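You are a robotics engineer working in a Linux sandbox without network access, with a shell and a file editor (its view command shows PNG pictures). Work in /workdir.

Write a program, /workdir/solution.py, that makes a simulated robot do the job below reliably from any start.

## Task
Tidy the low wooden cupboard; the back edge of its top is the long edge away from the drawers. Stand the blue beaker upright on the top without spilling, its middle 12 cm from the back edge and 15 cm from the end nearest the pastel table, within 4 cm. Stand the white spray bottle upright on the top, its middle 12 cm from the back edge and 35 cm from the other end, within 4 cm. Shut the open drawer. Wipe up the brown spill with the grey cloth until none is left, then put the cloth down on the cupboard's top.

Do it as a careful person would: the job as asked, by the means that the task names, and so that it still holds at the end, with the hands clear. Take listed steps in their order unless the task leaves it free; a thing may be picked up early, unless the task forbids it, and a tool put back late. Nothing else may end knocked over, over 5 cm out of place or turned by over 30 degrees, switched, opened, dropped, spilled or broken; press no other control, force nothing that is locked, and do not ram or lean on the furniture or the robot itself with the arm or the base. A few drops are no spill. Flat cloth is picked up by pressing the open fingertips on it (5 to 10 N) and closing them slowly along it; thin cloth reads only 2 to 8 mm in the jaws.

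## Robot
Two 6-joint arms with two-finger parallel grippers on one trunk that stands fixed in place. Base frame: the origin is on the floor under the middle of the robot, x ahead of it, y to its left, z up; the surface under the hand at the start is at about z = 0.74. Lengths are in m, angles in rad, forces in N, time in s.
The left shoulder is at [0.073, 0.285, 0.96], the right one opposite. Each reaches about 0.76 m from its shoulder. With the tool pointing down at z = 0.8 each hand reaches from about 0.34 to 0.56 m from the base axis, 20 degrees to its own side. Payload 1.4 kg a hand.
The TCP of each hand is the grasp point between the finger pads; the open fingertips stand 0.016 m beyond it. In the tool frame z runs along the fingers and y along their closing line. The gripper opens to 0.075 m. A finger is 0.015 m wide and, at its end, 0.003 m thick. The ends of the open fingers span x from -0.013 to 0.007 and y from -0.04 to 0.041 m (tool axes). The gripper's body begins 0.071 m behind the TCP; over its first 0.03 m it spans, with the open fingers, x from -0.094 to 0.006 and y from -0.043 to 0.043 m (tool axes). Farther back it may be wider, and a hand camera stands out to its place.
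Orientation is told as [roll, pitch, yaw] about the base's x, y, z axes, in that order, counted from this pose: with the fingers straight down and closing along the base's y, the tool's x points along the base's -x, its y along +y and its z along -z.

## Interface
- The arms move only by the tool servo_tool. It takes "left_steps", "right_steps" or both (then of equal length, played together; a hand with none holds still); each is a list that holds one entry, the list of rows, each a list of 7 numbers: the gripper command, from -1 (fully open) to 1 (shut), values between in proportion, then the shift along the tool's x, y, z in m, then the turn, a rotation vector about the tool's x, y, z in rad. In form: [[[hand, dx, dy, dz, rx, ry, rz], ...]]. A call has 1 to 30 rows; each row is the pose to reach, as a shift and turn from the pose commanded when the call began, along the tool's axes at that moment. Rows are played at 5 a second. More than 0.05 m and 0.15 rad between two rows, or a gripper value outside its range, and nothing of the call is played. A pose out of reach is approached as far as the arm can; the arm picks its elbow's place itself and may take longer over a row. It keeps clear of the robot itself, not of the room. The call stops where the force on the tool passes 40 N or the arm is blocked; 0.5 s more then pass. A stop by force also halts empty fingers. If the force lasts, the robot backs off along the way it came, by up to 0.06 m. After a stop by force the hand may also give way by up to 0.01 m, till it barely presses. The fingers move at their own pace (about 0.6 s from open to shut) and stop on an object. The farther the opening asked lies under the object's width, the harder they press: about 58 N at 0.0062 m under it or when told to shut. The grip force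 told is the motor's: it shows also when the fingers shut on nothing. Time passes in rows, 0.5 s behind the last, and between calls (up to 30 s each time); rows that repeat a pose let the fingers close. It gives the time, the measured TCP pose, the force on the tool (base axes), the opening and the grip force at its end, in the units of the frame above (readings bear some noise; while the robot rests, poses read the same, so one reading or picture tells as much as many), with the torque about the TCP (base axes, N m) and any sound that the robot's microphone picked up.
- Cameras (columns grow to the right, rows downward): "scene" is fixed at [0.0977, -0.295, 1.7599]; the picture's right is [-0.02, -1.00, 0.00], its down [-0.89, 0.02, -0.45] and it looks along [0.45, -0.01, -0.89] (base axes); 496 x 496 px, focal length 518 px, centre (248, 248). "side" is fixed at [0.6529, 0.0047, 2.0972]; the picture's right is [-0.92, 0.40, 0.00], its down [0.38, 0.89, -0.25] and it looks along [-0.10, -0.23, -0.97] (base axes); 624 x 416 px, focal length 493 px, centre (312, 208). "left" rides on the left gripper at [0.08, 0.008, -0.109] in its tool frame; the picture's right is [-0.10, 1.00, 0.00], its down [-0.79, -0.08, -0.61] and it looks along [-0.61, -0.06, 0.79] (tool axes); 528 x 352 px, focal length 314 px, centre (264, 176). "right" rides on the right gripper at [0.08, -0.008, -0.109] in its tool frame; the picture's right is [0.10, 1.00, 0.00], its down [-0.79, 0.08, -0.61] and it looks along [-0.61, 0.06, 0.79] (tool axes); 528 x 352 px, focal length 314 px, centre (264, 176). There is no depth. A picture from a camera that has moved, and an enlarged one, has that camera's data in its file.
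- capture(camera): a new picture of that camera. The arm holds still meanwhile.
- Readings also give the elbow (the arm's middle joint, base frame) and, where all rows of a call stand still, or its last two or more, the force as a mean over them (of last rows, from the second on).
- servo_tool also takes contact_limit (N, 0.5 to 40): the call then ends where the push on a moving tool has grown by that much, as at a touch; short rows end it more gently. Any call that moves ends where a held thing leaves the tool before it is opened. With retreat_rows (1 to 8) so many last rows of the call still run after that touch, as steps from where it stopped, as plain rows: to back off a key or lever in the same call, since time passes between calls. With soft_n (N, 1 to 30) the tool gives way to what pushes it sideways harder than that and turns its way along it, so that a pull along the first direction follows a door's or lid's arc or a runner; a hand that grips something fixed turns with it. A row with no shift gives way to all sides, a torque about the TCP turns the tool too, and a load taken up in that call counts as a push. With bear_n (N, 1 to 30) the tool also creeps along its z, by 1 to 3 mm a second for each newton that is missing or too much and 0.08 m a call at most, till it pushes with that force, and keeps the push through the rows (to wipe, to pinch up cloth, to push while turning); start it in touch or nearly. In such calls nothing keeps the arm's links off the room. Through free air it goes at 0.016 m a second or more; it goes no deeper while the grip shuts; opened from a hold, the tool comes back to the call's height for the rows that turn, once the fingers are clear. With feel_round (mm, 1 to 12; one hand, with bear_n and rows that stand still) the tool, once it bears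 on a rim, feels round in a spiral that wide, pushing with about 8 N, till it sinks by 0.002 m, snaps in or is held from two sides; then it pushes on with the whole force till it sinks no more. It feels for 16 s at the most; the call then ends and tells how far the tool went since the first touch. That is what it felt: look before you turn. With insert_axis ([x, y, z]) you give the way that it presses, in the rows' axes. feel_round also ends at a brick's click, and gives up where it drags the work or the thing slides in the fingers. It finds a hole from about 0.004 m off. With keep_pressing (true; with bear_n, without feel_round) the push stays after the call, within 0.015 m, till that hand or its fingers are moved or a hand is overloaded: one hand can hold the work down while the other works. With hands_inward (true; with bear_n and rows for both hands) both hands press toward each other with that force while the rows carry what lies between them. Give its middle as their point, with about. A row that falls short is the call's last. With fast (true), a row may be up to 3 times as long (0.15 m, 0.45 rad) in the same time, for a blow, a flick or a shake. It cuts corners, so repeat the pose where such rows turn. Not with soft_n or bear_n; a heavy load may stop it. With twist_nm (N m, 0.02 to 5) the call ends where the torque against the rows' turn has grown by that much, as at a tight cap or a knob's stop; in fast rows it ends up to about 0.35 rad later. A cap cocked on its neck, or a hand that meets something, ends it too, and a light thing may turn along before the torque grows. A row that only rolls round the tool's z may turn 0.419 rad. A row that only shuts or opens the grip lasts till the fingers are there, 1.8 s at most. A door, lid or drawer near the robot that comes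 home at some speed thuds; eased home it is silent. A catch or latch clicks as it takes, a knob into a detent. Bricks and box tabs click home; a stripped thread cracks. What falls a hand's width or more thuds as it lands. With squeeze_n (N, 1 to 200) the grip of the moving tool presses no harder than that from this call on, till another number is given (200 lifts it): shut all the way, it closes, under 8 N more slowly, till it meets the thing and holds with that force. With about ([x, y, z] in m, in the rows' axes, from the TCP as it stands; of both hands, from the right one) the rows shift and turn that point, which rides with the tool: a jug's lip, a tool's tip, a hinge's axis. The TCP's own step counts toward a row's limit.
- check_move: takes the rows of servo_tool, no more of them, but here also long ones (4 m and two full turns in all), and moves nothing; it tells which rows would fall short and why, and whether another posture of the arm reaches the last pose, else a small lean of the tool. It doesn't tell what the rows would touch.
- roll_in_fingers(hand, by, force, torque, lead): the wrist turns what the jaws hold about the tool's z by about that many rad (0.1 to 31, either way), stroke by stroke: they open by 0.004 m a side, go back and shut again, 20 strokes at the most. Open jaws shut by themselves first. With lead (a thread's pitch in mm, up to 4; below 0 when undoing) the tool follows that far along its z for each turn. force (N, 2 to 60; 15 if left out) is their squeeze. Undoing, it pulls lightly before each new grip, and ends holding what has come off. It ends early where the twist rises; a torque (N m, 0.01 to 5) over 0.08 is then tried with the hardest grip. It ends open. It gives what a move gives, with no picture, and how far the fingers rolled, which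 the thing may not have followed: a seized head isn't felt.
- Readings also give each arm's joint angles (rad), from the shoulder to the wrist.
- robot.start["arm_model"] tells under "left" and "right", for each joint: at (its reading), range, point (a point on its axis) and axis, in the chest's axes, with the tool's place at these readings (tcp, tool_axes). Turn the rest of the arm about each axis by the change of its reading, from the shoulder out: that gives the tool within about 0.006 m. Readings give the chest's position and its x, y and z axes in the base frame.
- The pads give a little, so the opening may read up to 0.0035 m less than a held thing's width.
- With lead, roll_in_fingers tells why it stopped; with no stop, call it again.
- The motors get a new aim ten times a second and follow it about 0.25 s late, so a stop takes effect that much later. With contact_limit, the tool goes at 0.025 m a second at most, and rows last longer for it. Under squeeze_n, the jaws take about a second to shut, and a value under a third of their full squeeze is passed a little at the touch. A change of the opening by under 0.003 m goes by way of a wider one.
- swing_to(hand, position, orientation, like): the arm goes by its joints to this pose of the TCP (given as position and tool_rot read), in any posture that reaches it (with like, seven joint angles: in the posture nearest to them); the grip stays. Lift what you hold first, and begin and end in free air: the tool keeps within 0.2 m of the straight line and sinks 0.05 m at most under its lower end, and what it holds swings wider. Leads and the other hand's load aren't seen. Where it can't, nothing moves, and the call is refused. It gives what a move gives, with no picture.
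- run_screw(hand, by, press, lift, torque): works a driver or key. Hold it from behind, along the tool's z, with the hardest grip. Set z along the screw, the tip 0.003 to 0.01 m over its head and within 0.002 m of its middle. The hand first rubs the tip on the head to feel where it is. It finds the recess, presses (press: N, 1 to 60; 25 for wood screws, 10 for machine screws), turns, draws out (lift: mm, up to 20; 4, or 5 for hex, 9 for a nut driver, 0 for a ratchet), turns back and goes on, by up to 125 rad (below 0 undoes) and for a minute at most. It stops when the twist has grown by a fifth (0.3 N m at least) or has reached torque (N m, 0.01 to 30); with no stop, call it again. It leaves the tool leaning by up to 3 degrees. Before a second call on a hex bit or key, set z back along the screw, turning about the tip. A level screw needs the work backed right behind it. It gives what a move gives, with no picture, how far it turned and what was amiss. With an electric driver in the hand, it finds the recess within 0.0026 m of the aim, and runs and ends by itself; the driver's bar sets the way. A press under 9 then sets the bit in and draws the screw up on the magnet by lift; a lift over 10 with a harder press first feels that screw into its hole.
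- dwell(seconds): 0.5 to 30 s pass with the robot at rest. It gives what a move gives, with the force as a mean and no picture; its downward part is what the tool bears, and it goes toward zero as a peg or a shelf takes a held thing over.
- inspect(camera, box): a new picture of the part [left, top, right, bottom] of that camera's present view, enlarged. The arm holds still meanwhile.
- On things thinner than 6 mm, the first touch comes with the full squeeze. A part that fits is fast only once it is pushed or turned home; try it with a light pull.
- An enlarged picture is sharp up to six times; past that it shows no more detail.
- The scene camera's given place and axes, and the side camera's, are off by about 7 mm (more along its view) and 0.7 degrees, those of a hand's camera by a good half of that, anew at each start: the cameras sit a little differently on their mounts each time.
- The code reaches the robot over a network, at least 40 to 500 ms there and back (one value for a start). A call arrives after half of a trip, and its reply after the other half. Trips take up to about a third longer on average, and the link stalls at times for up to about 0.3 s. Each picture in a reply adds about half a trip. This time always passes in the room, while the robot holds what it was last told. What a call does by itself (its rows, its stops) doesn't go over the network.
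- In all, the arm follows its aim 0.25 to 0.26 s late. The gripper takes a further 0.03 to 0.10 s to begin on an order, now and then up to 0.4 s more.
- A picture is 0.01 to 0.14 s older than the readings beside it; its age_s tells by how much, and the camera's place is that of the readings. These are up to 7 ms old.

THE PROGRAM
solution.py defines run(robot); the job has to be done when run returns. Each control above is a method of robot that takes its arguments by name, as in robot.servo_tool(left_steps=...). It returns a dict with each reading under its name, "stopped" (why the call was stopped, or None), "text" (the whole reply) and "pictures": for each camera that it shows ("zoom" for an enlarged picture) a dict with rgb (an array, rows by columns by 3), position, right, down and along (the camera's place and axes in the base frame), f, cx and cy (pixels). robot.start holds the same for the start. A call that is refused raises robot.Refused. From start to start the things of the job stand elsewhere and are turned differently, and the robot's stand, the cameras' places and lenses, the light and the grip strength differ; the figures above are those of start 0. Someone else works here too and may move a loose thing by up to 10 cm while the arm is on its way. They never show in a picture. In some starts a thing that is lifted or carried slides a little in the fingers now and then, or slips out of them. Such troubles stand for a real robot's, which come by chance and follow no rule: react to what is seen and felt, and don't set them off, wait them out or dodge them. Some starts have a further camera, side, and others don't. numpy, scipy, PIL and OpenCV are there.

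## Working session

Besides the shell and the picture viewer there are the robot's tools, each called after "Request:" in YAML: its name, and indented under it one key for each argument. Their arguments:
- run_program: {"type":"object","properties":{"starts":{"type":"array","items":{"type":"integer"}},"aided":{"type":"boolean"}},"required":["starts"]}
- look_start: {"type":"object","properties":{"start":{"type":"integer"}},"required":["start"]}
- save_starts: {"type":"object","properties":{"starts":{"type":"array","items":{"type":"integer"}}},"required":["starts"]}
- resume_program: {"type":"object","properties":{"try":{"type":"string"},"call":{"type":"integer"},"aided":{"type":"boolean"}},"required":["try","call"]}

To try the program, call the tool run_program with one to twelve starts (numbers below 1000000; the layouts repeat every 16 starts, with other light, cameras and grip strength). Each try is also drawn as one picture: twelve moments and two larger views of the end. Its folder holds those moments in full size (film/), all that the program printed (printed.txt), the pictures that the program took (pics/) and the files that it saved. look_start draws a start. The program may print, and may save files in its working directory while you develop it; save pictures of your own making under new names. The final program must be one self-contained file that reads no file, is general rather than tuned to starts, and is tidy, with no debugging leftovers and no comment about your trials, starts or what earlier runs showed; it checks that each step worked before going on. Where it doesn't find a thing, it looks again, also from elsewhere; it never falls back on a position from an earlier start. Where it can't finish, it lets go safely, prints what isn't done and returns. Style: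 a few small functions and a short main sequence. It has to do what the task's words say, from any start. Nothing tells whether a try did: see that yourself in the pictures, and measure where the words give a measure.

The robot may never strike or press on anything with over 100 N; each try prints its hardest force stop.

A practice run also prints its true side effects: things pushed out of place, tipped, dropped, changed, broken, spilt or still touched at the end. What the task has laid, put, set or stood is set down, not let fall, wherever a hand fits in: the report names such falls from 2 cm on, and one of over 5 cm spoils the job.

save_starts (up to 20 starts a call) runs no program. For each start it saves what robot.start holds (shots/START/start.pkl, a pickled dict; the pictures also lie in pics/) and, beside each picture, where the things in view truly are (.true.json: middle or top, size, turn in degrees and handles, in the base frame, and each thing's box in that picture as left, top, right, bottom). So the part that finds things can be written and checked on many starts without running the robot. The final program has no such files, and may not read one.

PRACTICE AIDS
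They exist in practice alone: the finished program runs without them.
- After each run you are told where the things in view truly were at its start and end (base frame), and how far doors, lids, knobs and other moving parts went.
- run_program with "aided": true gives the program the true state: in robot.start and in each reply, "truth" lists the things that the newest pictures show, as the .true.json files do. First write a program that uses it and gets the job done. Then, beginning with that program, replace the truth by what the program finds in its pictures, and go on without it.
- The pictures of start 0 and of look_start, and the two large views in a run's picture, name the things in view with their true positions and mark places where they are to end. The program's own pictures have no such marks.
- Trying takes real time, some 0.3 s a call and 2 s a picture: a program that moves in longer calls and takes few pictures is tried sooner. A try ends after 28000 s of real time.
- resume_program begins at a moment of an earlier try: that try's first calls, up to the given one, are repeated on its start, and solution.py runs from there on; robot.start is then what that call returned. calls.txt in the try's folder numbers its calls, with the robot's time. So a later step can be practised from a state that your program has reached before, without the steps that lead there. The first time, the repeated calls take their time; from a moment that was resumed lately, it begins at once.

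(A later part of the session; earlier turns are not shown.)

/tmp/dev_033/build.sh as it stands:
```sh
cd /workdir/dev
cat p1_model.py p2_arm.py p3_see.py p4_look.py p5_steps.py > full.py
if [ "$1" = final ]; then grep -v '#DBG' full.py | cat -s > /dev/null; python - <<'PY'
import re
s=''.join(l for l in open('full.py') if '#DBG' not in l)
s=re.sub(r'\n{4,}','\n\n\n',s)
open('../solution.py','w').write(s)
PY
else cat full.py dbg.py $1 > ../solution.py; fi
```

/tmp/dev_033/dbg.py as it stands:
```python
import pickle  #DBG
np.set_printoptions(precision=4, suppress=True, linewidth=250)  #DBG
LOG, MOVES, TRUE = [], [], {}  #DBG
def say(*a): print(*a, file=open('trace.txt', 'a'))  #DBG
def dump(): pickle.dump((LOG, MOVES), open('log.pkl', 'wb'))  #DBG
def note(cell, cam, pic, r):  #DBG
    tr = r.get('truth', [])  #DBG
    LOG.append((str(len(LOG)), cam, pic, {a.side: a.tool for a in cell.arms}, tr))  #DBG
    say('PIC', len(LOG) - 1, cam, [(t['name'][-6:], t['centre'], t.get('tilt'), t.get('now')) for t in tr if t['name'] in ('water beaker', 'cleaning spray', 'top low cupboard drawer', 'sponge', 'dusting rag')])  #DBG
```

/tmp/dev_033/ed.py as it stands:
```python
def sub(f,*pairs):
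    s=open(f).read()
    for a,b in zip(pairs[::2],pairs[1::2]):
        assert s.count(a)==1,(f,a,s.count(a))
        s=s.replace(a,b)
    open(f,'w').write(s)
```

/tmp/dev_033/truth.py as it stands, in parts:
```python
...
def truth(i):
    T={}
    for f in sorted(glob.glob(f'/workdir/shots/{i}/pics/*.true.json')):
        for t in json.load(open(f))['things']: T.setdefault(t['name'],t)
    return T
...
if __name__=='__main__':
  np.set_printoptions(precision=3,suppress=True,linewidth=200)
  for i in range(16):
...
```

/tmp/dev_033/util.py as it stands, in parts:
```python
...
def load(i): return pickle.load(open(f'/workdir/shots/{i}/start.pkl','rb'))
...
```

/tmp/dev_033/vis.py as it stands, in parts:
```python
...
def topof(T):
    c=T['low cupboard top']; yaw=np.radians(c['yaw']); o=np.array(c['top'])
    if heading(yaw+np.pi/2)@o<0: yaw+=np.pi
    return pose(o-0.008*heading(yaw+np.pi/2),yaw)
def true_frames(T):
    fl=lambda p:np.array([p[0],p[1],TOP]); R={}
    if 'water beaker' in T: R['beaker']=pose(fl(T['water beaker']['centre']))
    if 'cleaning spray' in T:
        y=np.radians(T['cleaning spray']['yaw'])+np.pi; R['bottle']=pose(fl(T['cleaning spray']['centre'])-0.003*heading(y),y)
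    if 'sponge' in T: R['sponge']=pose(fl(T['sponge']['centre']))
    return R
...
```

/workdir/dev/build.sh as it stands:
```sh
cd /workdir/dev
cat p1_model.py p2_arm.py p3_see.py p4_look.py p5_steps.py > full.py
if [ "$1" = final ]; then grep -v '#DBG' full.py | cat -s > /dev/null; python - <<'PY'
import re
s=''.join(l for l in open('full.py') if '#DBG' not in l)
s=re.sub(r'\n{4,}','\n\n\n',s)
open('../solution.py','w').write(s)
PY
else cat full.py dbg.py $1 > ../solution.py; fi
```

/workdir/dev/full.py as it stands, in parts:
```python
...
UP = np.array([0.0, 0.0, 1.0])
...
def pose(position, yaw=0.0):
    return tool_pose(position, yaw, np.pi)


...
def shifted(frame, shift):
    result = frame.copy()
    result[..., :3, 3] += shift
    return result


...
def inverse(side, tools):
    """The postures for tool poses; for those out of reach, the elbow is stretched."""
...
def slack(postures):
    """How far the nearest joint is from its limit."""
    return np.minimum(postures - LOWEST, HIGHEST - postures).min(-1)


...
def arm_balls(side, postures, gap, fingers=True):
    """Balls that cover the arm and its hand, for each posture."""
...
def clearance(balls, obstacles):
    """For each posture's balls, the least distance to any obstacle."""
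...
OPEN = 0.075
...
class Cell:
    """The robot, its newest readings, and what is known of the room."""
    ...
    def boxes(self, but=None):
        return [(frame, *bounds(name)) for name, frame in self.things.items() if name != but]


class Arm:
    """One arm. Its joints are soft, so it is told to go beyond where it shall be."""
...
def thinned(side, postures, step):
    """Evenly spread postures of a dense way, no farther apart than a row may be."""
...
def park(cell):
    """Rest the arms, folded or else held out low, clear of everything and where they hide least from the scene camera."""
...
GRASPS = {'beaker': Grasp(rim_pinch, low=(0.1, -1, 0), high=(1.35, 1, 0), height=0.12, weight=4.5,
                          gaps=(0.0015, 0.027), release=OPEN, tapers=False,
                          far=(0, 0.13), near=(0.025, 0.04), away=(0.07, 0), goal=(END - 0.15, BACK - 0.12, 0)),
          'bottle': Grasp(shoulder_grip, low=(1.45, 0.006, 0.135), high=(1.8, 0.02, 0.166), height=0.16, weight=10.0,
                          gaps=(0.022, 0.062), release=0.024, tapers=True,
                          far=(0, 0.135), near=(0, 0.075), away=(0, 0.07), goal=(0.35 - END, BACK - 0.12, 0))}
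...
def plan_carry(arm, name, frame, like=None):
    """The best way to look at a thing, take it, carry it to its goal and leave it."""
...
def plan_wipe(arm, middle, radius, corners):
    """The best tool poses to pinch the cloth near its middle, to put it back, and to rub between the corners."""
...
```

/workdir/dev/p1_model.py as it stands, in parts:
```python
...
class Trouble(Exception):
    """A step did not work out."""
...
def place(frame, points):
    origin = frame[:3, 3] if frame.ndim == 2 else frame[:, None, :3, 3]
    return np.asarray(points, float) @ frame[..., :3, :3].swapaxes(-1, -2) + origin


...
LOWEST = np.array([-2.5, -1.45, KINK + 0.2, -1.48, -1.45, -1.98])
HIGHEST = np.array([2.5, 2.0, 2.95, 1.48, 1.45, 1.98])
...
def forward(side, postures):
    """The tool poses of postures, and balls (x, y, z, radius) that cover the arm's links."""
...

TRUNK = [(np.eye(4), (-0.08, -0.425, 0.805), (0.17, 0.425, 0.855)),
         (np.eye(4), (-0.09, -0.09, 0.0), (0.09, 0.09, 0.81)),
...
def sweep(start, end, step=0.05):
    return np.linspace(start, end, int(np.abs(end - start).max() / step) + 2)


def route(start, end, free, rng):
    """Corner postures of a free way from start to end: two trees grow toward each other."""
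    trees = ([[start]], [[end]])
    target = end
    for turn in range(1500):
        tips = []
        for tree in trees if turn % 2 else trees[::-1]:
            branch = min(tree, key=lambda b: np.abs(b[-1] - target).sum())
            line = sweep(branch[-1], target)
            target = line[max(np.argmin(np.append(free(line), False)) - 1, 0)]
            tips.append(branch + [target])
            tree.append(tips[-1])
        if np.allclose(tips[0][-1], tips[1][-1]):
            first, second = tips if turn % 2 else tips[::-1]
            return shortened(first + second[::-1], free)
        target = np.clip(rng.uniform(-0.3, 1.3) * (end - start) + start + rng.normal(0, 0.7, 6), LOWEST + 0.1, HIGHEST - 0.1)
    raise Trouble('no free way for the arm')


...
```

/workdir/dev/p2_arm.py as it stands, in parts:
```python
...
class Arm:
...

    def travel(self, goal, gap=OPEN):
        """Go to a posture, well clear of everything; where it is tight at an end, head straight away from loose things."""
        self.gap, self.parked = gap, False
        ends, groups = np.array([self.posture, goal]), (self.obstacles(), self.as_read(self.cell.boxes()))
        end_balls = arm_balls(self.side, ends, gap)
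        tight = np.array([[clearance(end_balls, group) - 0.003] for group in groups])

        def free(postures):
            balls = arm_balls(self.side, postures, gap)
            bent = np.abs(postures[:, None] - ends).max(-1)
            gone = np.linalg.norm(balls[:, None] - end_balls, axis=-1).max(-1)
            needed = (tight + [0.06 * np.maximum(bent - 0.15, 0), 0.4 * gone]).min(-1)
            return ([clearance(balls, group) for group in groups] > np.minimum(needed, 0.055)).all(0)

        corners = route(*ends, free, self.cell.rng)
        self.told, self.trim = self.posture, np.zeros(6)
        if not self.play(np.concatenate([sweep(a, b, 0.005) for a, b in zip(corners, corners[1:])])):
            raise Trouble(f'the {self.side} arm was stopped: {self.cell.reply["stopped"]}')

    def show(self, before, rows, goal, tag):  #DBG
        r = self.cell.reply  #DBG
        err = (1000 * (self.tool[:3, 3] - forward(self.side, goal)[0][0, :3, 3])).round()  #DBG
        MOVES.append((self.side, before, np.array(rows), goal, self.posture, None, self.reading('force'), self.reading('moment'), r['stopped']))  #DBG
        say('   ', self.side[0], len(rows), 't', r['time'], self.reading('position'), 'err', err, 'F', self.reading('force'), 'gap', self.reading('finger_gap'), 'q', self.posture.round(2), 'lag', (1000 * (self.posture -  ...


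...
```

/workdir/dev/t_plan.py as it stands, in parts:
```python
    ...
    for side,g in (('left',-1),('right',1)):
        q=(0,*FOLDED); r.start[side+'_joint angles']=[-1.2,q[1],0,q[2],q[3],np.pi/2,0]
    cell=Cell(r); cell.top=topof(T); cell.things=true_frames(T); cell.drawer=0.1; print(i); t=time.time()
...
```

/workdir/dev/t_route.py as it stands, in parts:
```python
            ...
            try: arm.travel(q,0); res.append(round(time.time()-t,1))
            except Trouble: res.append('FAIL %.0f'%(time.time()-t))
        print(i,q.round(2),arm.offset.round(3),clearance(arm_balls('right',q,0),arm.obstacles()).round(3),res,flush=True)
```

```bash
cd /workdir/dev; export OMP_NUM_THREADS=1; cat > t_leave.py <<'E'
"""plan every travel of a whole job on the true layout, with noise; report route failures and times"""
import sys,time,os
exec(open('full.py').read()); exec(open('dbg.py').read())
from truth import truth
from util import load
src=open('vis.py').read(); exec(src[src.index('np.set_print'):])
say=lambda *a:None
class R: pass
def put(cell,side,q):
    s=1 if side=='right' else -1
    cell.reply[side+'_joint angles']=[s*q[0],q[1],0,q[2],q[3],np.pi/2-s*q[4],s*q[5]]
PATH=[]
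def play(s,p,*a): put(s.cell,s.side,p[-1]); PATH.append((s.side,p)); return True
Arm.play=play
def timed(f,*a):
    t=time.time(); PATH.clear()
    try: f(*a)
    except Trouble as e: return 'FAIL %.0f'%(time.time()-t)
    return '%.1fs/%d'%(time.time()-t,sum(len(thinned(s,p,0.03)) for s,p in PATH))
def one(i):
    r=R(); r.start=dict(load(i)); T=truth(i); out=[]
    cell=Cell(r); rng=cell.rng=np.random.default_rng(i); cell.top=topof(T); cell.things=true_frames(T); cell.drawer=0.1
    out.append(timed(park,cell))
    for n in GRASPS:
        plan=max((plan_carry(a,n,cell.things[n]) for a in cell.arms),key=lambda p:p.value); arm=plan.arm
        out.append(n+' to '+timed(arm.travel,inverse(arm.side,plan.way[0])[0])+' from')
        cell.things[n]=plan.way[-2]@np.linalg.inv(plan.way[2])@cell.things[n]
        for k in range(3):
            q=inverse(arm.side,shifted(plan.way[-1],rng.normal(0,0.007,3)-0.008*UP))[0]; put(cell,arm.side,q); arm.parked=False
            out.append(timed(park,cell)+'[%.2f %.3f]'%(slack(q),clearance(arm_balls(arm.side,q,OPEN),cell.boxes())[0]))
    cell.cloth_place=np.array([-.278,-.085,0]); cell.drawer=0
    plan=max((plan_wipe(a,cell.cloth_place,0.11,np.array([(-.08,-.185,0),(.045,-.185,0),(.045,-.075,0),(-.08,-.075,0)])) for a in cell.arms),key=lambda p:p.value)
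    out.append('wipe '+timed(plan.arm.travel,inverse(plan.arm.side,shifted(plan.pinch,0.07*UP))[0])); out.append(timed(park,cell))
    print(i,*out,flush=True)
from multiprocessing import Pool
with Pool(2) as p: p.map(one,list(map(int,sys.argv[1:])),1)
E
time python t_leave.py 0 1 2 3 4 5 6 7 8 9 10 11 12 13 14 15
```

```text
1 0.1s/29 beaker to 0.0s/18 from 0.0s/21[0.21 0.057] 0.0s/20[0.38 0.049] 0.0s/21[0.29 0.044] bottle to 0.0s/25 from 0.3s/24[-0.05 0.005] 1.2s/28[0.03 0.001] 0.2s/25[0.01 0.009] wipe 0.0s/15 0.0s/15
0 0.1s/38 beaker to 0.0s/20 from 0.0s/19[0.70 0.044] 0.0s/20[0.74 0.031] 0.0s/20[0.70 0.038] bottle to 0.2s/50 from 1.8s/32[-0.00 0.005] 4.8s/45[-0.01 0.004] 2.8s/34[0.00 0.008] wipe 0.4s/42 0.1s/20
2 0.1s/35 beaker to 0.0s/20 from 0.0s/19[0.74 0.032] 0.0s/19[0.69 0.048] 0.0s/19[0.67 0.044] bottle to 0.1s/37 from 1.0s/34[0.13 0.001] 1.1s/52[0.15 0.001] 2.7s/36[0.19 0.000] wipe 0.8s/61 0.1s/45
3 0.1s/30 beaker to 0.0s/12 from 0.0s/11[0.66 0.051] 0.1s/11[0.66 0.053] 0.0s/11[0.71 0.039] bottle to 0.1s/25 from 1.4s/23[0.06 0.013] 0.2s/32[0.12 0.010] 0.9s/25[0.15 -0.012] wipe 0.1s/25 0.0s/20
4 0.1s/35 beaker to 0.0s/9 from 0.0s/9[0.56 0.027] 0.0s/9[0.60 0.033] 0.0s/8[0.58 0.045] bottle to 0.0s/21 from 0.8s/24[-0.02 -0.001] 1.5s/28[0.04 0.013] 4.0s/22[-0.02 0.008] wipe 0.3s/33 1.0s/42
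5 0.1s/38 beaker to 0.0s/11 from 0.0s/9[0.56 0.038] 0.0s/8[0.59 0.054] 0.0s/9[0.59 0.041] bottle to 0.0s/22 from 0.3s/23[-0.05 0.000] 0.1s/29[-0.01 0.007] 0.4s/24[0.01 0.008] wipe 0.1s/38 0.1s/44
7 0.1s/30 beaker to 0.0s/19 from 0.0s/23[0.35 0.047] 0.0s/23[0.13 0.049] 0.0s/22[0.44 0.061] bottle to 0.2s/34 from 1.0s/29[0.05 -0.003] 0.2s/23[-0.03 -0.000] 0.9s/27[-0.02 0.002] wipe 0.1s/24 0.0s/15
8 0.1s/29 beaker to 0.0s/19 from 0.0s/20[0.66 0.050] 0.0s/20[0.76 0.033] 0.0s/20[0.66 0.040] bottle to 0.0s/37 from 1.4s/27[0.08 0.007] 1.0s/41[-0.01 0.013] 1.1s/38[0.03 0.012] wipe 0.0s/21 0.0s/21
6 0.1s/36 beaker to 0.0s/12 from 0.0s/9[0.85 0.040] 0.0s/9[0.86 0.033] 0.0s/9[0.84 0.043] bottle to 0.0s/22 from 3.9s/21[0.00 0.001] 21.7s/46[-0.06 -0.001] 7.7s/40[-0.01 0.001] wipe 0.1s/32 0.1s/31
9 0.1s/30 beaker to 0.0s/19 from 0.1s/38[0.27 0.041] 0.0s/37[0.40 0.051] 0.0s/38[0.17 0.046] bottle to 0.1s/35 from 1.5s/40[-0.05 0.005] 0.7s/61[0.03 0.003] 1.1s/44[0.00 -0.003] wipe 0.0s/15 0.0s/15
10 0.1s/28 beaker to 0.0s/23 from 0.0s/21[1.09 0.038] 0.0s/20[1.11 0.051] 0.0s/20[1.06 0.036] bottle to 0.7s/45 from 0.1s/28[0.02 0.012] 0.7s/34[0.02 0.000] 0.4s/27[0.02 0.011] wipe 0.0s/21 0.0s/21
11 0.1s/33 beaker to 0.0s/16 from 0.0s/18[0.54 0.047] 0.0s/19[0.55 0.029] 0.0s/18[0.55 0.049] bottle to 0.0s/34 from 0.8s/29[-0.01 -0.005] 0.6s/29[-0.02 0.002] 0.4s/28[0.01 -0.004] wipe 0.0s/23 0.0s/23
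12 0.1s/36 beaker to 0.0s/25 from 0.0s/23[0.68 0.036] 0.0s/23[0.56 0.048] 0.0s/22[0.71 0.040] bottle to 0.3s/43 from 1.9s/31[0.03 -0.007] 1.3s/34[-0.02 0.007] 2.7s/31[0.01 -0.002] wipe 0.0s/23 0.0s/23
13 0.1s/37 beaker to 0.0s/10 from 0.0s/9[0.84 0.040] 0.0s/9[0.86 0.035] 0.0s/9[0.84 0.041] bottle to 0.0s/25 from 8.6s/23[0.03 0.003] 1.0s/22[0.01 0.002] 0.7s/24[-0.00 -0.004] wipe 0.1s/39 0.2s/33
14 0.1s/39 beaker to 0.0s/12 from 0.0s/10[0.85 0.039] 0.0s/11[0.83 0.025] 0.0s/10[0.83 0.044] bottle to 0.0s/31 from 2.8s/25[0.01 0.022] 0.4s/25[0.05 0.009] 3.0s/28[-0.01 0.008] wipe 0.1s/39 0.1s/25
15 0.1s/35 beaker to 0.0s/12 from 0.0s/8[0.62 0.047] 0.0s/8[0.61 0.047] 0.0s/8[0.59 0.042] bottle to 0.0s/24 from 20.7s/49[-0.01 0.001] 3.1s/27[0.07 -0.010] FAIL 34[0.03 0.000] wipe FAIL 35 FAIL 34
real	4m55.232s
user	7m19.192s
sys	0m6.568s
```

```bash
cd /workdir/dev; export OMP_NUM_THREADS=1; python - <<'E'
from ed import sub
s=open('p2_arm.py').read()
a=s.index('    def travel('); b=s.index('    def show(')
s=s[:a]+'''    def travel(self, goal, gap=OPEN):
        """Go to a posture, well clear of everything."""
        self.gap, self.parked = gap, False
        obstacles, rng = self.obstacles(), self.cell.rng

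        def room(postures):
            return clearance(arm_balls(self.side, postures, gap), obstacles)

        leave, arrive = (eased(end, room, rng) for end in (self.posture, goal))
        ends = np.array([leave[-1], arrive[-1]])
        tight = room(ends) - 0.003

        def free(postures):
            gone = np.abs(postures[:, None] - ends).max(-1)
            return room(postures) > np.minimum((tight + 0.06 * np.maximum(gone - 0.15, 0)).min(1), ROOMY)

        corners = [*leave, *route(*ends, free, rng), *arrive[::-1]]
        self.told, self.trim = self.posture, np.zeros(6)
        if not self.play(np.concatenate([sweep(a, b, 0.005) for a, b in zip(corners, corners[1:])])):
            raise Trouble(f'the {self.side} arm was stopped: {self.cell.reply["stopped"]}')

'''+s[b:]
open('p2_arm.py','w').write(s)
sub('p1_model.py','''def route(start''','''def eased(posture, room, rng):
    """Postures that lead from this one straight out of a tight place."""
    way = [posture]
    while len(way) < 20 and room(way[-1]) < ROOMY:
        tries = np.clip(way[-1] + rng.normal(0, 0.012, (300, 6)), LOWEST, HIGHEST)
        way.append(tries[np.argsort(-room(tries))[:30]].mean(0))
    return way


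def route(start''','''TRUNK = [(np.eye(4), (-0.08''','''ROOMY = 0.055                                 # the clearance that a travelling arm keeps where it can
TRUNK = [(np.eye(4), (-0.08''')
E
bash build.sh; python - <<'E'
from ed import sub
sub('t_leave.py',"""    return '%.1fs/%d'%(time.time()-t,sum(len(thinned(s,p,0.03)) for s,p in PATH))""",
"""    t=time.time()-t; s,p=PATH[-1]; c=clearance(arm_balls(s,p,OPEN),CELLS[0].boxes()); g=np.linalg.norm(forward(s,p)[0][:,:3,3]-forward(s,p[0])[0][0,:3,3],axis=1)
    return '%.1fs/%d'%(t,sum(len(thinned(s,p,0.03)) for s,p in PATH))+('(%.0f)'%(1000*c[g>0.06].min()) if (g>0.06).any() else '')""","PATH=[]\n","PATH=[]; CELLS=[0]\n","    out.append(timed(park,cell))\n    for","    CELLS[0]=cell; out.append(timed(park,cell))\n    for")
E
time python t_leave.py 0 1 2 3 4 5 6 7 8 9 10 11 12 13 14 15; time python t_route.py 2 3 4
```

```text
1 0.1s/29(428) beaker to 0.0s/18(67) from 0.0s/21(110)[0.21 0.057] 0.1s/21(105)[0.38 0.049] 0.1s/22(91)[0.13 0.039] bottle to 0.1s/25(59) from 1.0s/22(49)[0.02 -0.001] 0.9s/25(50)[-0.03 -0.002] 1.0s/21(50)[0.04 0.001] wipe 0.0s/21(65) 0.0s/15(174)
0 0.2s/38(307) beaker to 0.0s/20(95) from 0.1s/20(85)[0.70 0.044] 0.1s/20(86)[0.72 0.038] 0.1s/19(88)[0.70 0.050] bottle to 0.5s/54(62) from 1.1s/24(72)[-0.06 0.032] 1.3s/36(65)[-0.04 0.016] 2.5s/79(40)[0.02 0.003] wipe 0.1s/23(132) 0.1s/22(153)
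2 0.1s/35(269) beaker to 0.0s/20(95) from 0.1s/20(81)[0.74 0.032] 0.1s/20(86)[0.68 0.040] 0.1s/19(90)[0.69 0.051] bottle to 0.3s/39(55) from 1.1s/36(42)[0.16 -0.002] 1.2s/34(56)[0.13 0.013] 1.0s/36(54)[0.09 0.016] wipe 0.1s/44(64) 0.3s/40(89)
3 0.1s/30(262) beaker to 0.0s/12(95) from 0.1s/11(110)[0.66 0.051] 0.1s/12(102)[0.66 0.043] 0.0s/11(113)[0.64 0.058] bottle to 0.2s/23(54) from 1.0s/20(45)[0.10 0.010] 1.0s/21(50)[0.10 0.014] 1.1s/32(37)[0.09 0.005] wipe 0.0s/20(131) 0.0s/20(140)
4 0.1s/35(177) beaker to 0.0s/9(95) from 0.2s/9(86)[0.56 0.027] 0.1s/8(114)[0.63 0.053] 0.2s/9(92)[0.61 0.032] bottle to 0.1s/21(63) from 1.1s/21(54)[-0.05 0.003] 0.9s/24(53)[0.03 -0.000] 0.9s/47(53)[-0.02 0.007] wipe 0.2s/33(108) 0.1s/33(90)
5 0.1s/38(124) beaker to 0.0s/11(95) from 0.1s/9(99)[0.56 0.038] 0.1s/9(97)[0.62 0.038] 0.1s/9(103)[0.58 0.043] bottle to 0.1s/23(61) from 0.8s/25(45)[0.09 -0.007] 0.7s/28(47)[0.05 0.004] 0.7s/24(45)[0.00 0.001] wipe 0.0s/34(62) 0.3s/32(75)
7 0.1s/30(425) beaker to 0.0s/19(70) from 0.1s/23(99)[0.35 0.047] 0.1s/24(89)[0.45 0.030] 0.1s/23(103)[0.30 0.051] bottle to 0.5s/46(57) from 1.0s/24(51)[-0.07 -0.003] 2.2s/27(5)[0.00 0.002] 1.4s/25(32)[0.04 -0.002] wipe 0.0s/21(56) 0.0s/15(138)
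6 0.1s/36(235) beaker to 0.0s/12(95) from 0.1s/9(100)[0.85 0.040] 0.1s/9(107)[0.82 0.047] 0.1s/9(102)[0.84 0.042] bottle to 0.0s/22(56) from 2.7s/19(41)[0.04 -0.003] 7.7s/21(35)[0.03 0.001] 2.9s/21(33)[-0.01 -0.002] wipe 0.2s/47(62) 0.1s/32(76)
8 0.1s/29(257) beaker to 0.0s/19(92) from 0.1s/20(91)[0.66 0.050] 0.1s/20(84)[0.76 0.036] 0.1s/20(93)[0.67 0.051] bottle to 0.2s/38(55) from 1.6s/39(39)[0.04 0.015] 1.4s/31(36)[0.04 0.012] 1.6s/25(55)[0.08 0.004] wipe 0.0s/21(167) 0.1s/21(191)
9 0.1s/30(443) beaker to 0.0s/19(69) from 0.1s/38(81)[0.27 0.041] 0.1s/39(89)[0.37 0.037] 0.1s/39(85)[0.25 0.034] bottle to 0.2s/28(57) from 1.1s/28(56)[-0.01 0.014] 1.4s/34(45)[0.03 0.004] 1.2s/29(45)[-0.00 0.004] wipe 0.0s/15(150) 0.0s/15(185)
10 0.1s/28(231) beaker to 0.0s/23(80) from 0.1s/21(88)[1.09 0.038] 0.1s/22(87)[1.03 0.037] 0.1s/21(88)[1.13 0.037] bottle to 0.1s/39(75) from 1.1s/32(39)[0.01 0.006] 0.9s/30(68)[0.00 0.012] 1.1s/26(57)[0.03 0.006] wipe 0.0s/21(139) 0.0s/21(173)
11 0.1s/33(248) beaker to 0.0s/16(95) from 0.1s/18(93)[0.54 0.047] 0.1s/19(90)[0.57 0.036] 0.2s/19(83)[0.61 0.027] bottle to 0.1s/35(56) from 0.9s/28(30)[-0.01 0.002] 1.0s/28(45)[-0.04 0.007] 0.9s/29(46)[-0.03 0.007] wipe 0.0s/23(159) 0.0s/23(196)
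12 0.1s/36(247) beaker to 0.0s/25(91) from 0.1s/23(85)[0.68 0.036] 0.2s/24(81)[0.69 0.026] 0.1s/22(87)[0.68 0.046] bottle to 0.4s/39(55) from 1.0s/25(53)[-0.03 0.010] 0.9s/27(38)[-0.02 -0.003] 1.0s/29(39)[-0.02 -0.004] wipe 0.0s/22(149) 0.0s/22(186)
13 0.1s/37(130) beaker to 0.0s/10(95) from 0.1s/9(99)[0.84 0.040] 0.2s/9(93)[0.87 0.034] 0.1s/9(98)[0.85 0.039] bottle to 0.1s/25(60) from 0.8s/22(50)[0.02 0.002] 0.9s/22(54)[0.01 0.011] 0.9s/28(53)[0.06 0.006] wipe 0.1s/28(70) 0.3s/51(60)
14 0.1s/39(168) beaker to 0.0s/12(95) from 0.1s/11(93)[0.85 0.039] 0.1s/11(97)[0.82 0.045] 0.1s/10(95)[0.83 0.043] bottle to 0.0s/31(61) from 0.9s/38(51)[0.03 0.003] 1.0s/28(55)[0.03 0.015] 1.2s/57(52)[-0.09 0.014] wipe 0.1s/29(170) 0.1s/24(197)
15 0.1s/35(214) beaker to 0.0s/12(95) from 0.1s/8(108)[0.62 0.047] 0.0s/8(116)[0.59 0.057] 0.2s/9(93)[0.57 0.035] bottle to 0.0s/24(58) from 4.6s/40(31)[0.01 0.002] 6.2s/48(27)[-0.00 -0.002] 2.8s/37(28)[0.11 0.003] wipe 0.4s/37(131) 0.3s/32(88)
2 [ 0.89  1.57  2.   -0.44 -0.    0.54] [-0. -0.  0.] [0.022] [1.0, 1.5, 2.7, 2.2, 2.1]
2 [ 0.92  1.65  1.93 -0.43 -0.01  0.65] [-0.024 -0.002 -0.023] [0.02] [11.3, 'FAIL 34', 29.1, 5.4, 4.3]
2 [ 1.    1.52  1.77 -0.07 -0.1   0.19] [0.015 0.015 0.022] [0.02] [0.6, 0.5, 0.7, 0.6, 0.6]
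2 [ 0.92  1.55  1.96 -0.34 -0.03  0.45] [-0.022 -0.028 -0.   ] [0.021] [1.0, 1.0, 1.4, 1.0, 0.9]
3 [ 0.89  1.57  2.   -0.43 -0.    0.53] [-0. -0.  0.] [0.022] [1.8, 4.1, 1.0, 1.4, 2.1]
3 [ 0.92  1.58  1.95 -0.36 -0.06  0.52] [ 0.018  0.004 -0.004] [0.02] [1.0, 1.2, 1.5, 1.9, 1.7]
3 [ 0.9   1.57  2.01 -0.44 -0.    0.66] [-0.022 -0.008  0.011] [0.019] [2.6, 1.9, 3.9, 1.6, 1.4]
3 [ 1.06  1.61  1.47  0.31 -0.21  0.21] [0.029 0.023 0.027] [0.02] [0.5, 0.7, 0.4, 0.7, 0.5]
4 [ 0.89  1.83  1.16  0.35 -0.55  0.92] [0. 0. 0.] [0.024] [0.4, 0.4, 0.3, 0.3, 0.4]
4 [ 0.91  1.83  1.14  0.4  -0.52  0.72] [-0.018  0.004  0.02 ] [0.02] [0.4, 0.4, 0.4, 0.4, 0.3]
4 [ 0.91  1.81  1.26  0.22 -0.54  0.79] [-0.022 -0.008 -0.005] [0.023] [0.3, 0.3, 0.3, 0.4, 0.4]
4 [0.9  1.84 1.12 0.76 0.04 0.74] [0.025 0.001 0.009] [0.02] [0.4, 0.4, 0.4, 0.4, 0.4]
real	2m46.859s
user	4m55.121s
sys	0m6.733s

real	3m6.442s
user	3m2.323s
sys	0m1.815s
```

```bash
cd /workdir/dev; export OMP_NUM_THREADS=1; cat > t_ease.py <<'E'
import sys
src=open('t_leave.py').read(); exec(src[:src.index('def one')])
np.set_printoptions(precision=3,suppress=True,linewidth=220)
for i in map(int,sys.argv[1:]):
    r=R(); r.start=dict(load(i)); T=truth(i)
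    cell=Cell(r); rng=cell.rng=np.random.default_rng(i); cell.top=topof(T); cell.things=true_frames(T); cell.drawer=0.1; park(cell)
    cell.things['beaker']=cell.top@pose(GRASPS['beaker'].goal); n='bottle'
    plan=max((plan_carry(a,n,cell.things[n]) for a in cell.arms),key=lambda p:p.value); arm=plan.arm
    cell.things[n]=plan.way[-2]@np.linalg.inv(plan.way[2])@cell.things[n]; O=arm.obstacles(); print(i,list(cell.things))
    for k in range(4):
        q=inverse(arm.side,shifted(plan.way[-1],rng.normal(0,0.007,3)-0.008*UP))[0]
        w=eased(q,lambda p:clearance(arm_balls(arm.side,p,OPEN),O),rng)
        for p in (w[0],w[-1]): print('  ',len(w),p,np.array([clearance(arm_balls(arm.side,p,OPEN),[o])[0] for o in O]))
E
python t_ease.py 7 15 6 | cut -c1-200
```

```text
7 ['beaker', 'bottle', 'sponge']
   20 [ 0.528  0.508  2.57  -1.48   0.089 -0.002] [ 0.326 -0.001  0.255  0.058  0.199  0.356  0.441  0.417  0.364  0.659  0.085  0.334  0.293  0.289]
   20 [ 0.516  0.38   2.792 -1.467  0.084  0.001] [0.344 0.055 0.25  0.054 0.159 0.329 0.419 0.411 0.422 0.669 0.068 0.308 0.281 0.282]
   20 [ 0.48   0.549  2.57  -1.521  0.137 -0.004] [ 0.312 -0.003  0.238  0.049  0.186  0.347  0.43   0.422  0.368  0.646  0.082  0.332  0.294  0.288]
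   20 [ 0.456  0.381  2.787 -1.471  0.164  0.01 ] [0.334 0.055 0.239 0.055 0.152 0.329 0.418 0.417 0.425 0.656 0.071 0.303 0.278 0.278]
   20 [ 0.552  0.489  2.547 -1.439  0.065 -0.002] [ 0.331 -0.008  0.264  0.064  0.21   0.365  0.449  0.413  0.356  0.665  0.09   0.335  0.293  0.29 ]
   20 [ 0.526  0.417  2.75  -1.426  0.069  0.001] [0.341 0.048 0.245 0.047 0.158 0.323 0.414 0.413 0.415 0.668 0.068 0.315 0.285 0.284]
   20 [ 0.509  0.565  2.591 -1.558  0.108 -0.003] [0.322 0.006 0.244 0.045 0.185 0.342 0.426 0.42  0.371 0.656 0.073 0.333 0.297 0.291]
   20 [ 0.485  0.376  2.794 -1.472  0.126 -0.   ] [0.339 0.056 0.245 0.055 0.155 0.329 0.419 0.415 0.424 0.663 0.07  0.305 0.279 0.28 ]
15 ['beaker', 'bottle', 'sponge']
   20 [-0.754  0.283  2.782 -1.416  0.005 -0.   ] [0.195 0.001 0.119 0.075 0.241 0.4   0.478 0.551 0.32  0.392 0.078 0.337 0.279 0.502]
   20 [-0.757  0.288  2.8   -1.408 -0.    -0.014] [0.194 0.003 0.11  0.07  0.235 0.393 0.472 0.557 0.323 0.393 0.075 0.333 0.28  0.503]
   20 [-0.781  0.266  2.758 -1.374  0.031 -0.002] [ 0.193 -0.001  0.121  0.08   0.251  0.408  0.486  0.551  0.312  0.39   0.083  0.338  0.278  0.502]
   20 [-0.777  0.264  2.764 -1.358  0.043 -0.007] [0.193 0.003 0.118 0.078 0.246 0.404 0.482 0.551 0.316 0.39  0.082 0.337 0.278 0.502]
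   20 [-0.751  0.274  2.801 -1.425  0.001 -0.   ] [ 0.196 -0.     0.117  0.075  0.238  0.398  0.476  0.553  0.324  0.392  0.077  0.333  0.278  0.502]
   20 [-0.715  0.28   2.95  -1.413 -0.025  0.051] [0.195 0.041 0.088 0.049 0.181 0.35  0.432 0.583 0.366 0.394 0.041 0.299 0.278 0.501]
   20 [-0.803  0.267  2.835 -1.451  0.053 -0.004] [ 0.188 -0.001  0.103  0.074  0.24   0.398  0.477  0.568  0.321  0.389  0.075  0.33   0.279  0.503]
   20 [-0.797  0.274  2.948 -1.43   0.067  0.03 ] [0.18  0.039 0.076 0.052 0.196 0.359 0.44  0.592 0.353 0.39  0.039 0.305 0.279 0.503]
6 ['beaker', 'bottle', 'sponge']
   20 [-0.756  0.33   2.804 -1.475  0.005 -0.   ] [0.191 0.001 0.045 0.066 0.233 0.389 0.468 0.555 0.324 0.396 0.069 0.329 0.284 0.327]
   20 [-0.766  0.218  2.95  -1.437  0.013 -0.02 ] [0.19  0.033 0.034 0.064 0.208 0.373 0.454 0.588 0.35  0.387 0.047 0.305 0.272 0.319]
   20 [-0.742  0.36   2.79  -1.49  -0.009  0.001] [ 0.192 -0.002  0.044  0.062  0.231  0.386  0.464  0.55   0.324  0.398  0.066  0.33   0.287  0.328]
   20 [-0.748  0.239  2.95  -1.465 -0.013  0.021] [0.193 0.033 0.033 0.063 0.202 0.369 0.45  0.584 0.353 0.389 0.05  0.303 0.274 0.321]
   20 [-0.779  0.434  2.806 -1.58   0.028 -0.003] [0.182 0.001 0.03  0.05  0.228 0.378 0.456 0.559 0.32  0.402 0.053 0.325 0.296 0.334]
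   20 [-0.763  0.235  2.95  -1.461  0.009  0.026] [0.19  0.033 0.033 0.063 0.204 0.371 0.452 0.585 0.351 0.388 0.05  0.304 0.274 0.321]
   20 [-0.765  0.344  2.788 -1.472  0.015 -0.001] [0.189 0.003 0.045 0.065 0.236 0.391 0.469 0.554 0.319 0.396 0.068 0.333 0.286 0.328]
   20 [-0.766  0.308  2.906 -1.451  0.018  0.002] [0.187 0.025 0.023 0.053 0.204 0.365 0.445 0.58  0.345 0.394 0.054 0.31  0.282 0.326]
```

```bash
cd /workdir/dev; export OMP_NUM_THREADS=1; python - <<'E'
from ed import sub
sub('p1_model.py','''def eased(posture, room, rng):
    """Postures that lead from this one straight out of a tight place."""
    way = [posture]
    while len(way) < 20 and room(way[-1]) < ROOMY:
        tries = np.clip(way[-1] + rng.normal(0, 0.012, (300, 6)), LOWEST, HIGHEST)
        way.append(tries[np.argsort(-room(tries))[:30]].mean(0))
    return way
''','''def eased(posture, room, rng):
    """Postures that lead from this one straight out of a tight place; room gives each ball's clearance."""
    way = [posture]
    while len(way) < 20 and room(way[-1]).min() < ROOMY:
        tries = np.clip(way[-1] + rng.normal(0, 0.012, (300, 6)), LOWEST, HIGHEST)
        way.append(tries[np.argsort(np.exp(-room(tries) / 0.01).sum(1))[:30]].mean(0))
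    return way
''')
sub('p2_arm.py','''            return clearance(arm_balls(self.side, postures, gap), obstacles)

        leave''','''            return clearance(arm_balls(self.side, postures, gap)[:, :, None], obstacles)

        leave''','tight = room(ends) - 0.003','tight = room(ends).min(1) - 0.003','return room(postures) > np.minimum','return room(postures).min(1) > np.minimum')
sub('t_ease.py','arm_balls(arm.side,p,OPEN),O),rng)','arm_balls(arm.side,p,OPEN)[:,:,None],O),rng)')
E
bash build.sh; python t_ease.py 15 6 | cut -c1-200; time python t_leave.py 0 1 2 3 4 5 6 7 8 9 10 11 12 13 14 15; time python t_route.py 2 3
```

```text
15 ['beaker', 'bottle', 'sponge']
   20 [-0.754  0.283  2.782 -1.416  0.005 -0.   ] [0.195 0.001 0.119 0.075 0.241 0.4   0.478 0.551 0.32  0.392 0.078 0.337 0.279 0.502]
   20 [-0.588  0.263  2.95  -1.34  -0.001  0.081] [0.216 0.047 0.115 0.047 0.153 0.334 0.419 0.561 0.408 0.396 0.051 0.291 0.272 0.494]
   20 [-0.781  0.266  2.758 -1.374  0.031 -0.002] [ 0.193 -0.001  0.121  0.08   0.251  0.408  0.486  0.551  0.312  0.39   0.083  0.338  0.278  0.502]
   20 [-0.626  0.257  2.95  -1.326  0.054  0.105] [0.211 0.047 0.112 0.048 0.154 0.335 0.419 0.564 0.406 0.395 0.049 0.294 0.273 0.495]
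   20 [-0.751  0.274  2.801 -1.425  0.001 -0.   ] [ 0.196 -0.     0.117  0.075  0.238  0.398  0.476  0.553  0.324  0.392  0.077  0.333  0.278  0.502]
   20 [-0.594  0.25   2.949 -1.318  0.021  0.116] [0.216 0.048 0.119 0.048 0.151 0.334 0.418 0.561 0.411 0.395 0.052 0.292 0.271 0.493]
   20 [-0.803  0.267  2.835 -1.451  0.053 -0.004] [ 0.188 -0.001  0.103  0.074  0.24   0.398  0.477  0.568  0.321  0.389  0.075  0.33   0.279  0.503]
   20 [-0.956  0.226  2.95  -1.392  0.1   -0.089] [0.146 0.039 0.043 0.059 0.233 0.381 0.46  0.632 0.318 0.381 0.044 0.316 0.277 0.504]
6 ['beaker', 'bottle', 'sponge']
   20 [-0.756  0.33   2.804 -1.475  0.005 -0.   ] [0.191 0.001 0.045 0.066 0.233 0.389 0.468 0.555 0.324 0.396 0.069 0.329 0.284 0.327]
   20 [-0.643  0.183  2.95  -1.375  0.009  0.041] [0.213 0.033 0.038 0.066 0.183 0.361 0.444 0.563 0.386 0.388 0.056 0.298 0.265 0.307]
   20 [-0.742  0.36   2.79  -1.49  -0.009  0.001] [ 0.192 -0.002  0.044  0.062  0.231  0.386  0.464  0.55   0.324  0.398  0.066  0.33   0.287  0.328]
   20 [-0.623  0.215  2.95  -1.411 -0.006  0.077] [0.214 0.033 0.039 0.063 0.177 0.355 0.439 0.559 0.39  0.391 0.061 0.295 0.268 0.309]
   20 [-0.779  0.434  2.806 -1.58   0.028 -0.003] [0.182 0.001 0.03  0.05  0.228 0.378 0.456 0.559 0.32  0.402 0.053 0.325 0.296 0.334]
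   20 [-0.869  0.196  2.95  -1.408  0.037 -0.012] [0.168 0.032 0.036 0.066 0.222 0.381 0.461 0.611 0.33  0.382 0.044 0.312 0.272 0.323]
   20 [-0.765  0.344  2.788 -1.472  0.015 -0.001] [0.189 0.003 0.045 0.065 0.236 0.391 0.469 0.554 0.319 0.396 0.068 0.333 0.286 0.328]
   20 [-0.662  0.201  2.95  -1.403  0.009  0.05 ] [0.21  0.032 0.037 0.065 0.186 0.361 0.444 0.565 0.38  0.389 0.056 0.299 0.268 0.31 ]
1 0.1s/29(428) beaker to 0.0s/18(67) from 0.1s/21(110)[0.21 0.057] 0.1s/21(105)[0.38 0.049] 0.1s/22(92)[0.13 0.039] bottle to 0.1s/25(62) from 1.1s/21(41)[0.02 -0.001] 1.0s/20(47)[-0.02 0.011] 0.9s/20(50)[0.02 0.011] wipe 0.0s/21(63) 0.1s/15(175)
0 0.1s/38(307) beaker to 0.0s/20(95) from 0.1s/20(84)[0.70 0.044] 0.2s/20(84)[0.72 0.038] 0.1s/19(88)[0.70 0.050] bottle to 0.6s/54(62) from 1.6s/28(58)[-0.06 0.032] 2.4s/29(54)[-0.04 0.012] 2.6s/26(49)[-0.02 0.007] wipe 0.2s/30(117) 0.1s/27(153)
2 0.1s/35(269) beaker to 0.0s/20(95) from 0.2s/20(80)[0.74 0.032] 0.2s/20(87)[0.68 0.040] 0.1s/19(90)[0.69 0.051] bottle to 0.5s/37(56) from 1.5s/34(39)[0.16 -0.002] 1.6s/36(35)[0.21 0.000] 1.5s/33(43)[0.18 0.003] wipe 0.4s/39(99) 0.3s/46(68)
3 0.1s/30(262) beaker to 0.0s/12(95) from 0.1s/11(110)[0.66 0.051] 0.1s/12(102)[0.66 0.043] 0.1s/11(113)[0.64 0.058] bottle to 0.4s/24(55) from 1.5s/24(55)[0.10 0.010] 1.6s/21(37)[0.20 -0.010] 1.6s/23(57)[0.12 0.005] wipe 0.4s/25(93) 0.1s/20(139)
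4 0.1s/35(177) beaker to 0.0s/9(95) from 0.2s/9(86)[0.56 0.027] 0.1s/8(114)[0.63 0.053] 0.2s/9(91)[0.61 0.032] bottle to 0.1s/21(63) from 1.3s/21(48)[-0.05 0.003] 1.0s/28(52)[0.04 0.000] 1.0s/21(48)[-0.04 0.008] wipe 0.1s/40(57) 0.3s/36(57)
5 0.1s/38(124) beaker to 0.0s/11(95) from 0.2s/9(99)[0.56 0.038] 0.2s/9(97)[0.62 0.038] 0.2s/9(103)[0.58 0.043] bottle to 0.2s/23(65) from 1.0s/23(37)[0.09 -0.007] 1.0s/23(41)[0.04 0.004] 1.1s/25(34)[0.08 -0.001] wipe 0.3s/33(70) 0.9s/50(56)
7 0.1s/30(425) beaker to 0.0s/19(70) from 0.1s/23(99)[0.35 0.047] 0.2s/24(90)[0.45 0.030] 0.1s/23(104)[0.30 0.051] bottle to 0.7s/46(57) from 1.7s/23(48)[-0.07 -0.003] 1.6s/26(15)[0.00 0.002] 1.3s/23(40)[0.01 0.005] wipe 0.1s/22(76) 0.0s/15(155)
6 0.1s/36(235) beaker to 0.0s/12(95) from 0.2s/9(100)[0.85 0.040] 0.1s/9(107)[0.82 0.047] 0.2s/9(101)[0.84 0.042] bottle to 0.0s/22(56) from 4.6s/41(35)[0.04 -0.003] 2.3s/22(32)[-0.02 -0.007] 4.0s/23(35)[-0.05 0.002] wipe 0.3s/31(57) 0.3s/27(58)
8 0.1s/29(257) beaker to 0.0s/19(92) from 0.1s/20(91)[0.66 0.050] 0.2s/20(86)[0.76 0.036] 0.1s/20(94)[0.67 0.051] bottle to 0.2s/38(52) from 2.0s/35(58)[0.02 0.016] 1.5s/23(56)[0.05 0.008] 1.6s/29(55)[0.08 0.004] wipe 0.0s/21(164) 0.0s/21(189)
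9 0.1s/30(443) beaker to 0.0s/19(69) from 0.1s/38(81)[0.27 0.041] 0.2s/39(90)[0.37 0.037] 0.2s/39(83)[0.25 0.034] bottle to 0.7s/30(60) from 1.9s/34(31)[0.01 -0.002] 1.5s/57(37)[0.01 0.002] 1.1s/43(40)[-0.03 0.008] wipe 0.0s/15(144) 0.0s/15(180)
10 0.1s/28(231) beaker to 0.0s/23(80) from 0.2s/21(90)[1.09 0.038] 0.2s/22(88)[1.03 0.037] 0.2s/21(89)[1.13 0.037] bottle to 0.3s/41(71) from 1.4s/31(49)[0.04 0.007] 1.4s/40(56)[0.00 0.009] 1.1s/72(54)[-0.02 0.021] wipe 0.0s/21(143) 0.1s/21(176)
11 0.1s/33(248) beaker to 0.0s/16(95) from 0.1s/18(93)[0.54 0.047] 0.2s/19(89)[0.57 0.036] 0.2s/19(84)[0.61 0.027] bottle to 0.2s/35(59) from 1.5s/28(41)[-0.01 0.002] 1.4s/36(53)[-0.04 0.007] 1.5s/28(51)[-0.01 0.003] wipe 0.0s/23(159) 0.1s/23(196)
12 0.1s/36(247) beaker to 0.0s/25(91) from 0.2s/23(85)[0.68 0.036] 0.3s/24(82)[0.69 0.026] 0.1s/22(87)[0.68 0.046] bottle to 0.5s/40(58) from 1.4s/26(56)[-0.03 0.010] 1.5s/29(50)[0.03 -0.002] 1.6s/29(44)[-0.00 0.003] wipe 0.0s/22(148) 0.0s/22(185)
13 0.1s/37(130) beaker to 0.0s/10(95) from 0.2s/9(100)[0.84 0.040] 0.2s/9(93)[0.87 0.034] 0.2s/9(98)[0.85 0.039] bottle to 0.1s/25(60) from 1.0s/22(40)[0.02 0.002] 1.2s/23(38)[0.03 0.000] 1.0s/23(39)[0.00 0.004] wipe 0.1s/42(74) 0.2s/30(96)
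14 0.1s/39(168) beaker to 0.0s/12(95) from 0.2s/11(93)[0.85 0.039] 0.2s/11(98)[0.82 0.045] 0.2s/10(95)[0.83 0.043] bottle to 0.0s/31(61) from 1.4s/27(52)[0.03 0.003] 1.4s/26(47)[0.08 0.003] 1.4s/28(52)[0.00 0.011] wipe 0.2s/24(167) 0.1s/25(209)
15 0.1s/35(214) beaker to 0.0s/12(95) from 0.1s/8(108)[0.62 0.047] 0.0s/8(116)[0.59 0.057] 0.2s/9(94)[0.57 0.035] bottle to 0.0s/24(58) from 2.5s/56(34)[0.01 0.002] 2.7s/53(30)[-0.01 0.002] 3.5s/39(39)[-0.00 0.003] wipe 0.3s/36(119) 0.3s/43(59)
2 [ 0.89  1.57  2.   -0.44 -0.    0.54] [-0. -0.  0.] [0.022] [1.4, 1.4, 1.5, 1.5, 1.4]
2 [ 0.99  1.58  1.75 -0.08 -0.11  0.07] [ 0.027 -0.015 -0.009] [0.021] [0.9, 0.9, 0.8, 0.9, 0.9]
2 [ 0.89  1.61  1.98 -0.43 -0.04  0.71] [-0.007 -0.008 -0.017] [0.021] [13.1, 3.8, 3.7, 5.4, 16.6]
2 [ 0.91  1.62  1.95 -0.4  -0.05  0.28] [ 0.029 -0.015 -0.027] [0.02] [1.0, 1.2, 0.9, 0.8, 0.9]
3 [ 0.89  1.57  2.   -0.43 -0.    0.53] [-0. -0.  0.] [0.022] [1.7, 1.3, 1.3, 1.4, 1.6]
3 [ 0.91  1.53  2.01 -0.39 -0.    0.46] [-0.026 -0.023  0.012] [0.022] [1.0, 1.5, 1.0, 1.1, 1.5]
3 [ 0.89  1.66  1.97 -0.48 -0.    0.68] [-0.027 -0.017 -0.027] [0.022] [5.9, 1.9, 2.7, 5.5, 6.1]
3 [ 0.91  1.58  1.96 -0.39 -0.05  0.53] [ 0.02   0.006 -0.006] [0.02] [1.3, 1.5, 1.1, 1.6, 1.4]
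real	2m46.853s
user	5m10.373s
sys	0m6.683s

real	2m12.692s
user	2m9.624s
sys	0m1.285s
```

```bash
cd /workdir/dev; export OMP_NUM_THREADS=1; bash build.sh; python -m py_compile ../solution.py && echo ok; diff old5_p2.py p2_arm.py; diff old5_p5.py p5_steps.py | cut -c1-200; python - <<'E'
import pickle
s=pickle.load(open('/workdir/shots/0/start.pkl','rb'))
m=s['arm_model']['right']
print(m if not isinstance(m,dict) else {k:(v if k!='joints' else [j['range'] for j in v]) for k,v in m.items()})
E
```

```text
ok
51a52,54
>     def as_read(self, boxes):
>         return [(shifted(frame, self.offset), low, high) for frame, low, high in boxes]
> 
57c60
<         room = [(shifted(box, self.offset), *corners) for box, *corners in cell.boxes(but) + furniture(cell.top, cell.drawer)]
---
>         room = self.as_read(cell.boxes(but) + furniture(cell.top, cell.drawer))
135c138
<         ends, obstacles = np.array([self.posture, goal]), self.obstacles()
---
>         obstacles, rng = self.obstacles(), self.cell.rng
138c141
<             return clearance(arm_balls(self.side, postures, self.gap), obstacles)
---
>             return clearance(arm_balls(self.side, postures, gap)[:, :, None], obstacles)
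140c143,145
<         tight = room(ends) - 0.003
---
>         leave, arrive = (eased(end, room, rng) for end in (self.posture, goal))
>         ends = np.array([leave[-1], arrive[-1]])
>         tight = room(ends).min(1) - 0.003
144c149
<             return room(postures) > np.minimum((tight + 0.06 * np.maximum(gone - 0.15, 0)).min(1), 0.055)
---
>             return room(postures).min(1) > np.minimum((tight + 0.06 * np.maximum(gone - 0.15, 0)).min(1), ROOMY)
146c151
<         corners = route(*ends, free, self.cell.rng)
---
>         corners = [*leave, *route(*ends, free, rng), *arrive[::-1]]
193,195c198,200
< def cramped(side, ways, gap, margin):
<     """For each way, how much nearer than the margin it comes to the trunk; close to that the robot stops short."""
<     room = way_room(side, ways.reshape(-1, 1, 4, 4), gap, TRUNK).reshape(len(ways), -1).min(1)
---
> def cramped(side, ways, gap, obstacles, margin):
>     """For each way, how much nearer than the margin its poses come to the obstacles."""
>     room = way_room(side, ways.reshape(-1, 1, 4, 4), gap, obstacles).reshape(len(ways), -1).min(1)
148c148,149
<         arm.move(backed(arm.tool, *grasp.away), step=0.012)
---
>         away = backed(arm.tool, *grasp.away)
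>         arm.move(shifted(away, (plan.way[-1] - away)[2, 3] * UP), step=0.012)     # the hand may have slid upward
187c188
<         return (np.minimum(room, 0.03) - 2 * cramped(side, way, 0, 0.02) - flaws.reshape(len(p), -1).max(1)
---
>         return (np.minimum(room, 0.03) - 2 * cramped(side, way, 0, TRUNK, 0.02) - flaws.reshape(len(p), -1).max(1)
245c246,247
<     cell, side, obstacles = arm.cell, arm.side, arm.obstacles()
---
>     cell, side = arm.cell, arm.side
>     obstacles, standing = arm.obstacles(), arm.as_read(cell.boxes('sponge'))
249,251c251,254
<         holds = [tip_at(at + p[:, :1] * heading(p[:, 1]), bearing(at - SHOULDER[side]) + p[:, 2], p[:, 3]) for at in spots]
<         rubs = [tip_at(corner, bearing(corners.mean(0) - SHOULDER[side]) + p[:, 4], p[:, 5]) for corner in corners]
<         return np.stack(holds + rubs, 1)
---
>         holds = [(at + p[:, :1] * heading(p[:, 1]), bearing(at - SHOULDER[side]) + p[:, 2], p[:, 3]) for at in spots]
>         rubs = [(corner, bearing(corners.mean(0) - SHOULDER[side]) + p[:, 4], p[:, 5]) for corner in corners]
>         midways = [[(one + other) / 2 for one, other in zip(hold, rubs[0])] for hold in holds]
>         return np.stack([tip_at(*stop) for stop in holds + rubs + midways], 1)
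256c259,260
<         room = way_room(side, stations.reshape(-1, 1, 4, 4), OPEN, obstacles).reshape(len(p), -1).min(1)
---
>         crowding = (cramped(side, stations, OPEN, obstacles, 0.015) + 2 * cramped(side, way, OPEN, TRUNK, 0.035)
>                     + 0.7 * cramped(side, way, OPEN, standing, 0.07))
260c264
<         return (np.minimum(room, 0.015) - 2 * cramped(side, way, OPEN, 0.035) - flaws.reshape(len(p), -1).max(1)
---
>         return (-crowding - flaws.reshape(len(p), -1).max(1)
264c268
<     say('plan wipe', side, round(worth, 4), choice, 'trunk', way_room(side, ways(choice[None]).reshape(-1, 1, 4, 4), OPEN, TRUNK).round(3), 'slack', slack(inverse(side, ways(choice[None]))).round(2)
---
>     say('plan wipe', side, round(worth, 4), choice, 'trunk', way_room(side, ways(choice[None]).reshape(-1, 1, 4, 4), OPEN, TRUNK).min().round(3), 'standing', way_room(side, ways(choice[None]).reshap
326c330,331
<         arm.move(shifted(arm.tool, high), shifted(plan.rest, level + high))
---
>         arm.relax()
>         arm.move(shifted(arm.tool, high), *shifted(np.array([plan.rub, plan.rest]), level + high))
{'at': [-1.03673, 0.05166, 0.0, 1.62176, 1.46398, 1.58319, -1.03707], 'range': [[-2.58309, 3.01942], [-1.53589, 2.05949], [0.0, 0.0], [0.03491, 3.05433], [-1.53589, 1.53589], [0.03491, 3.10669], [-2.05949, 2.05949]], 'point': [[0.06, -0.3, -0.0409], [0.0702, -0.3172, 0.0], [0.0702, -0.3172, 0.0], [0.0771, -0.3289, 0.2636], [0.2043, -0.544, 0.2982], [0.2246, -0.5783, 0.2244], [0.2042, -0.5446, 0.1889]], 'axis': [[0.0, 0.0, 1.0], [0.8607, 0.5091, 0.0], [0.0, 0.0, 0.0], [0.8607, 0.5091, 0.0], [0.8607, 0.5091, 0.0], [-0.5091, 0.8607, -0.0041], [-0.0086, -0.0098, -0.9999]], 'slides': [False, False, False, False, False, False, False], 'tcp': [0.1591, -0.5459, 0.0583],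 'tool_axes': [[-1.0, -0.0004, 0.0086], [-0.0004, 1.0, -0.0098], [-0.0086, -0.0098, -0.9999]]}
```

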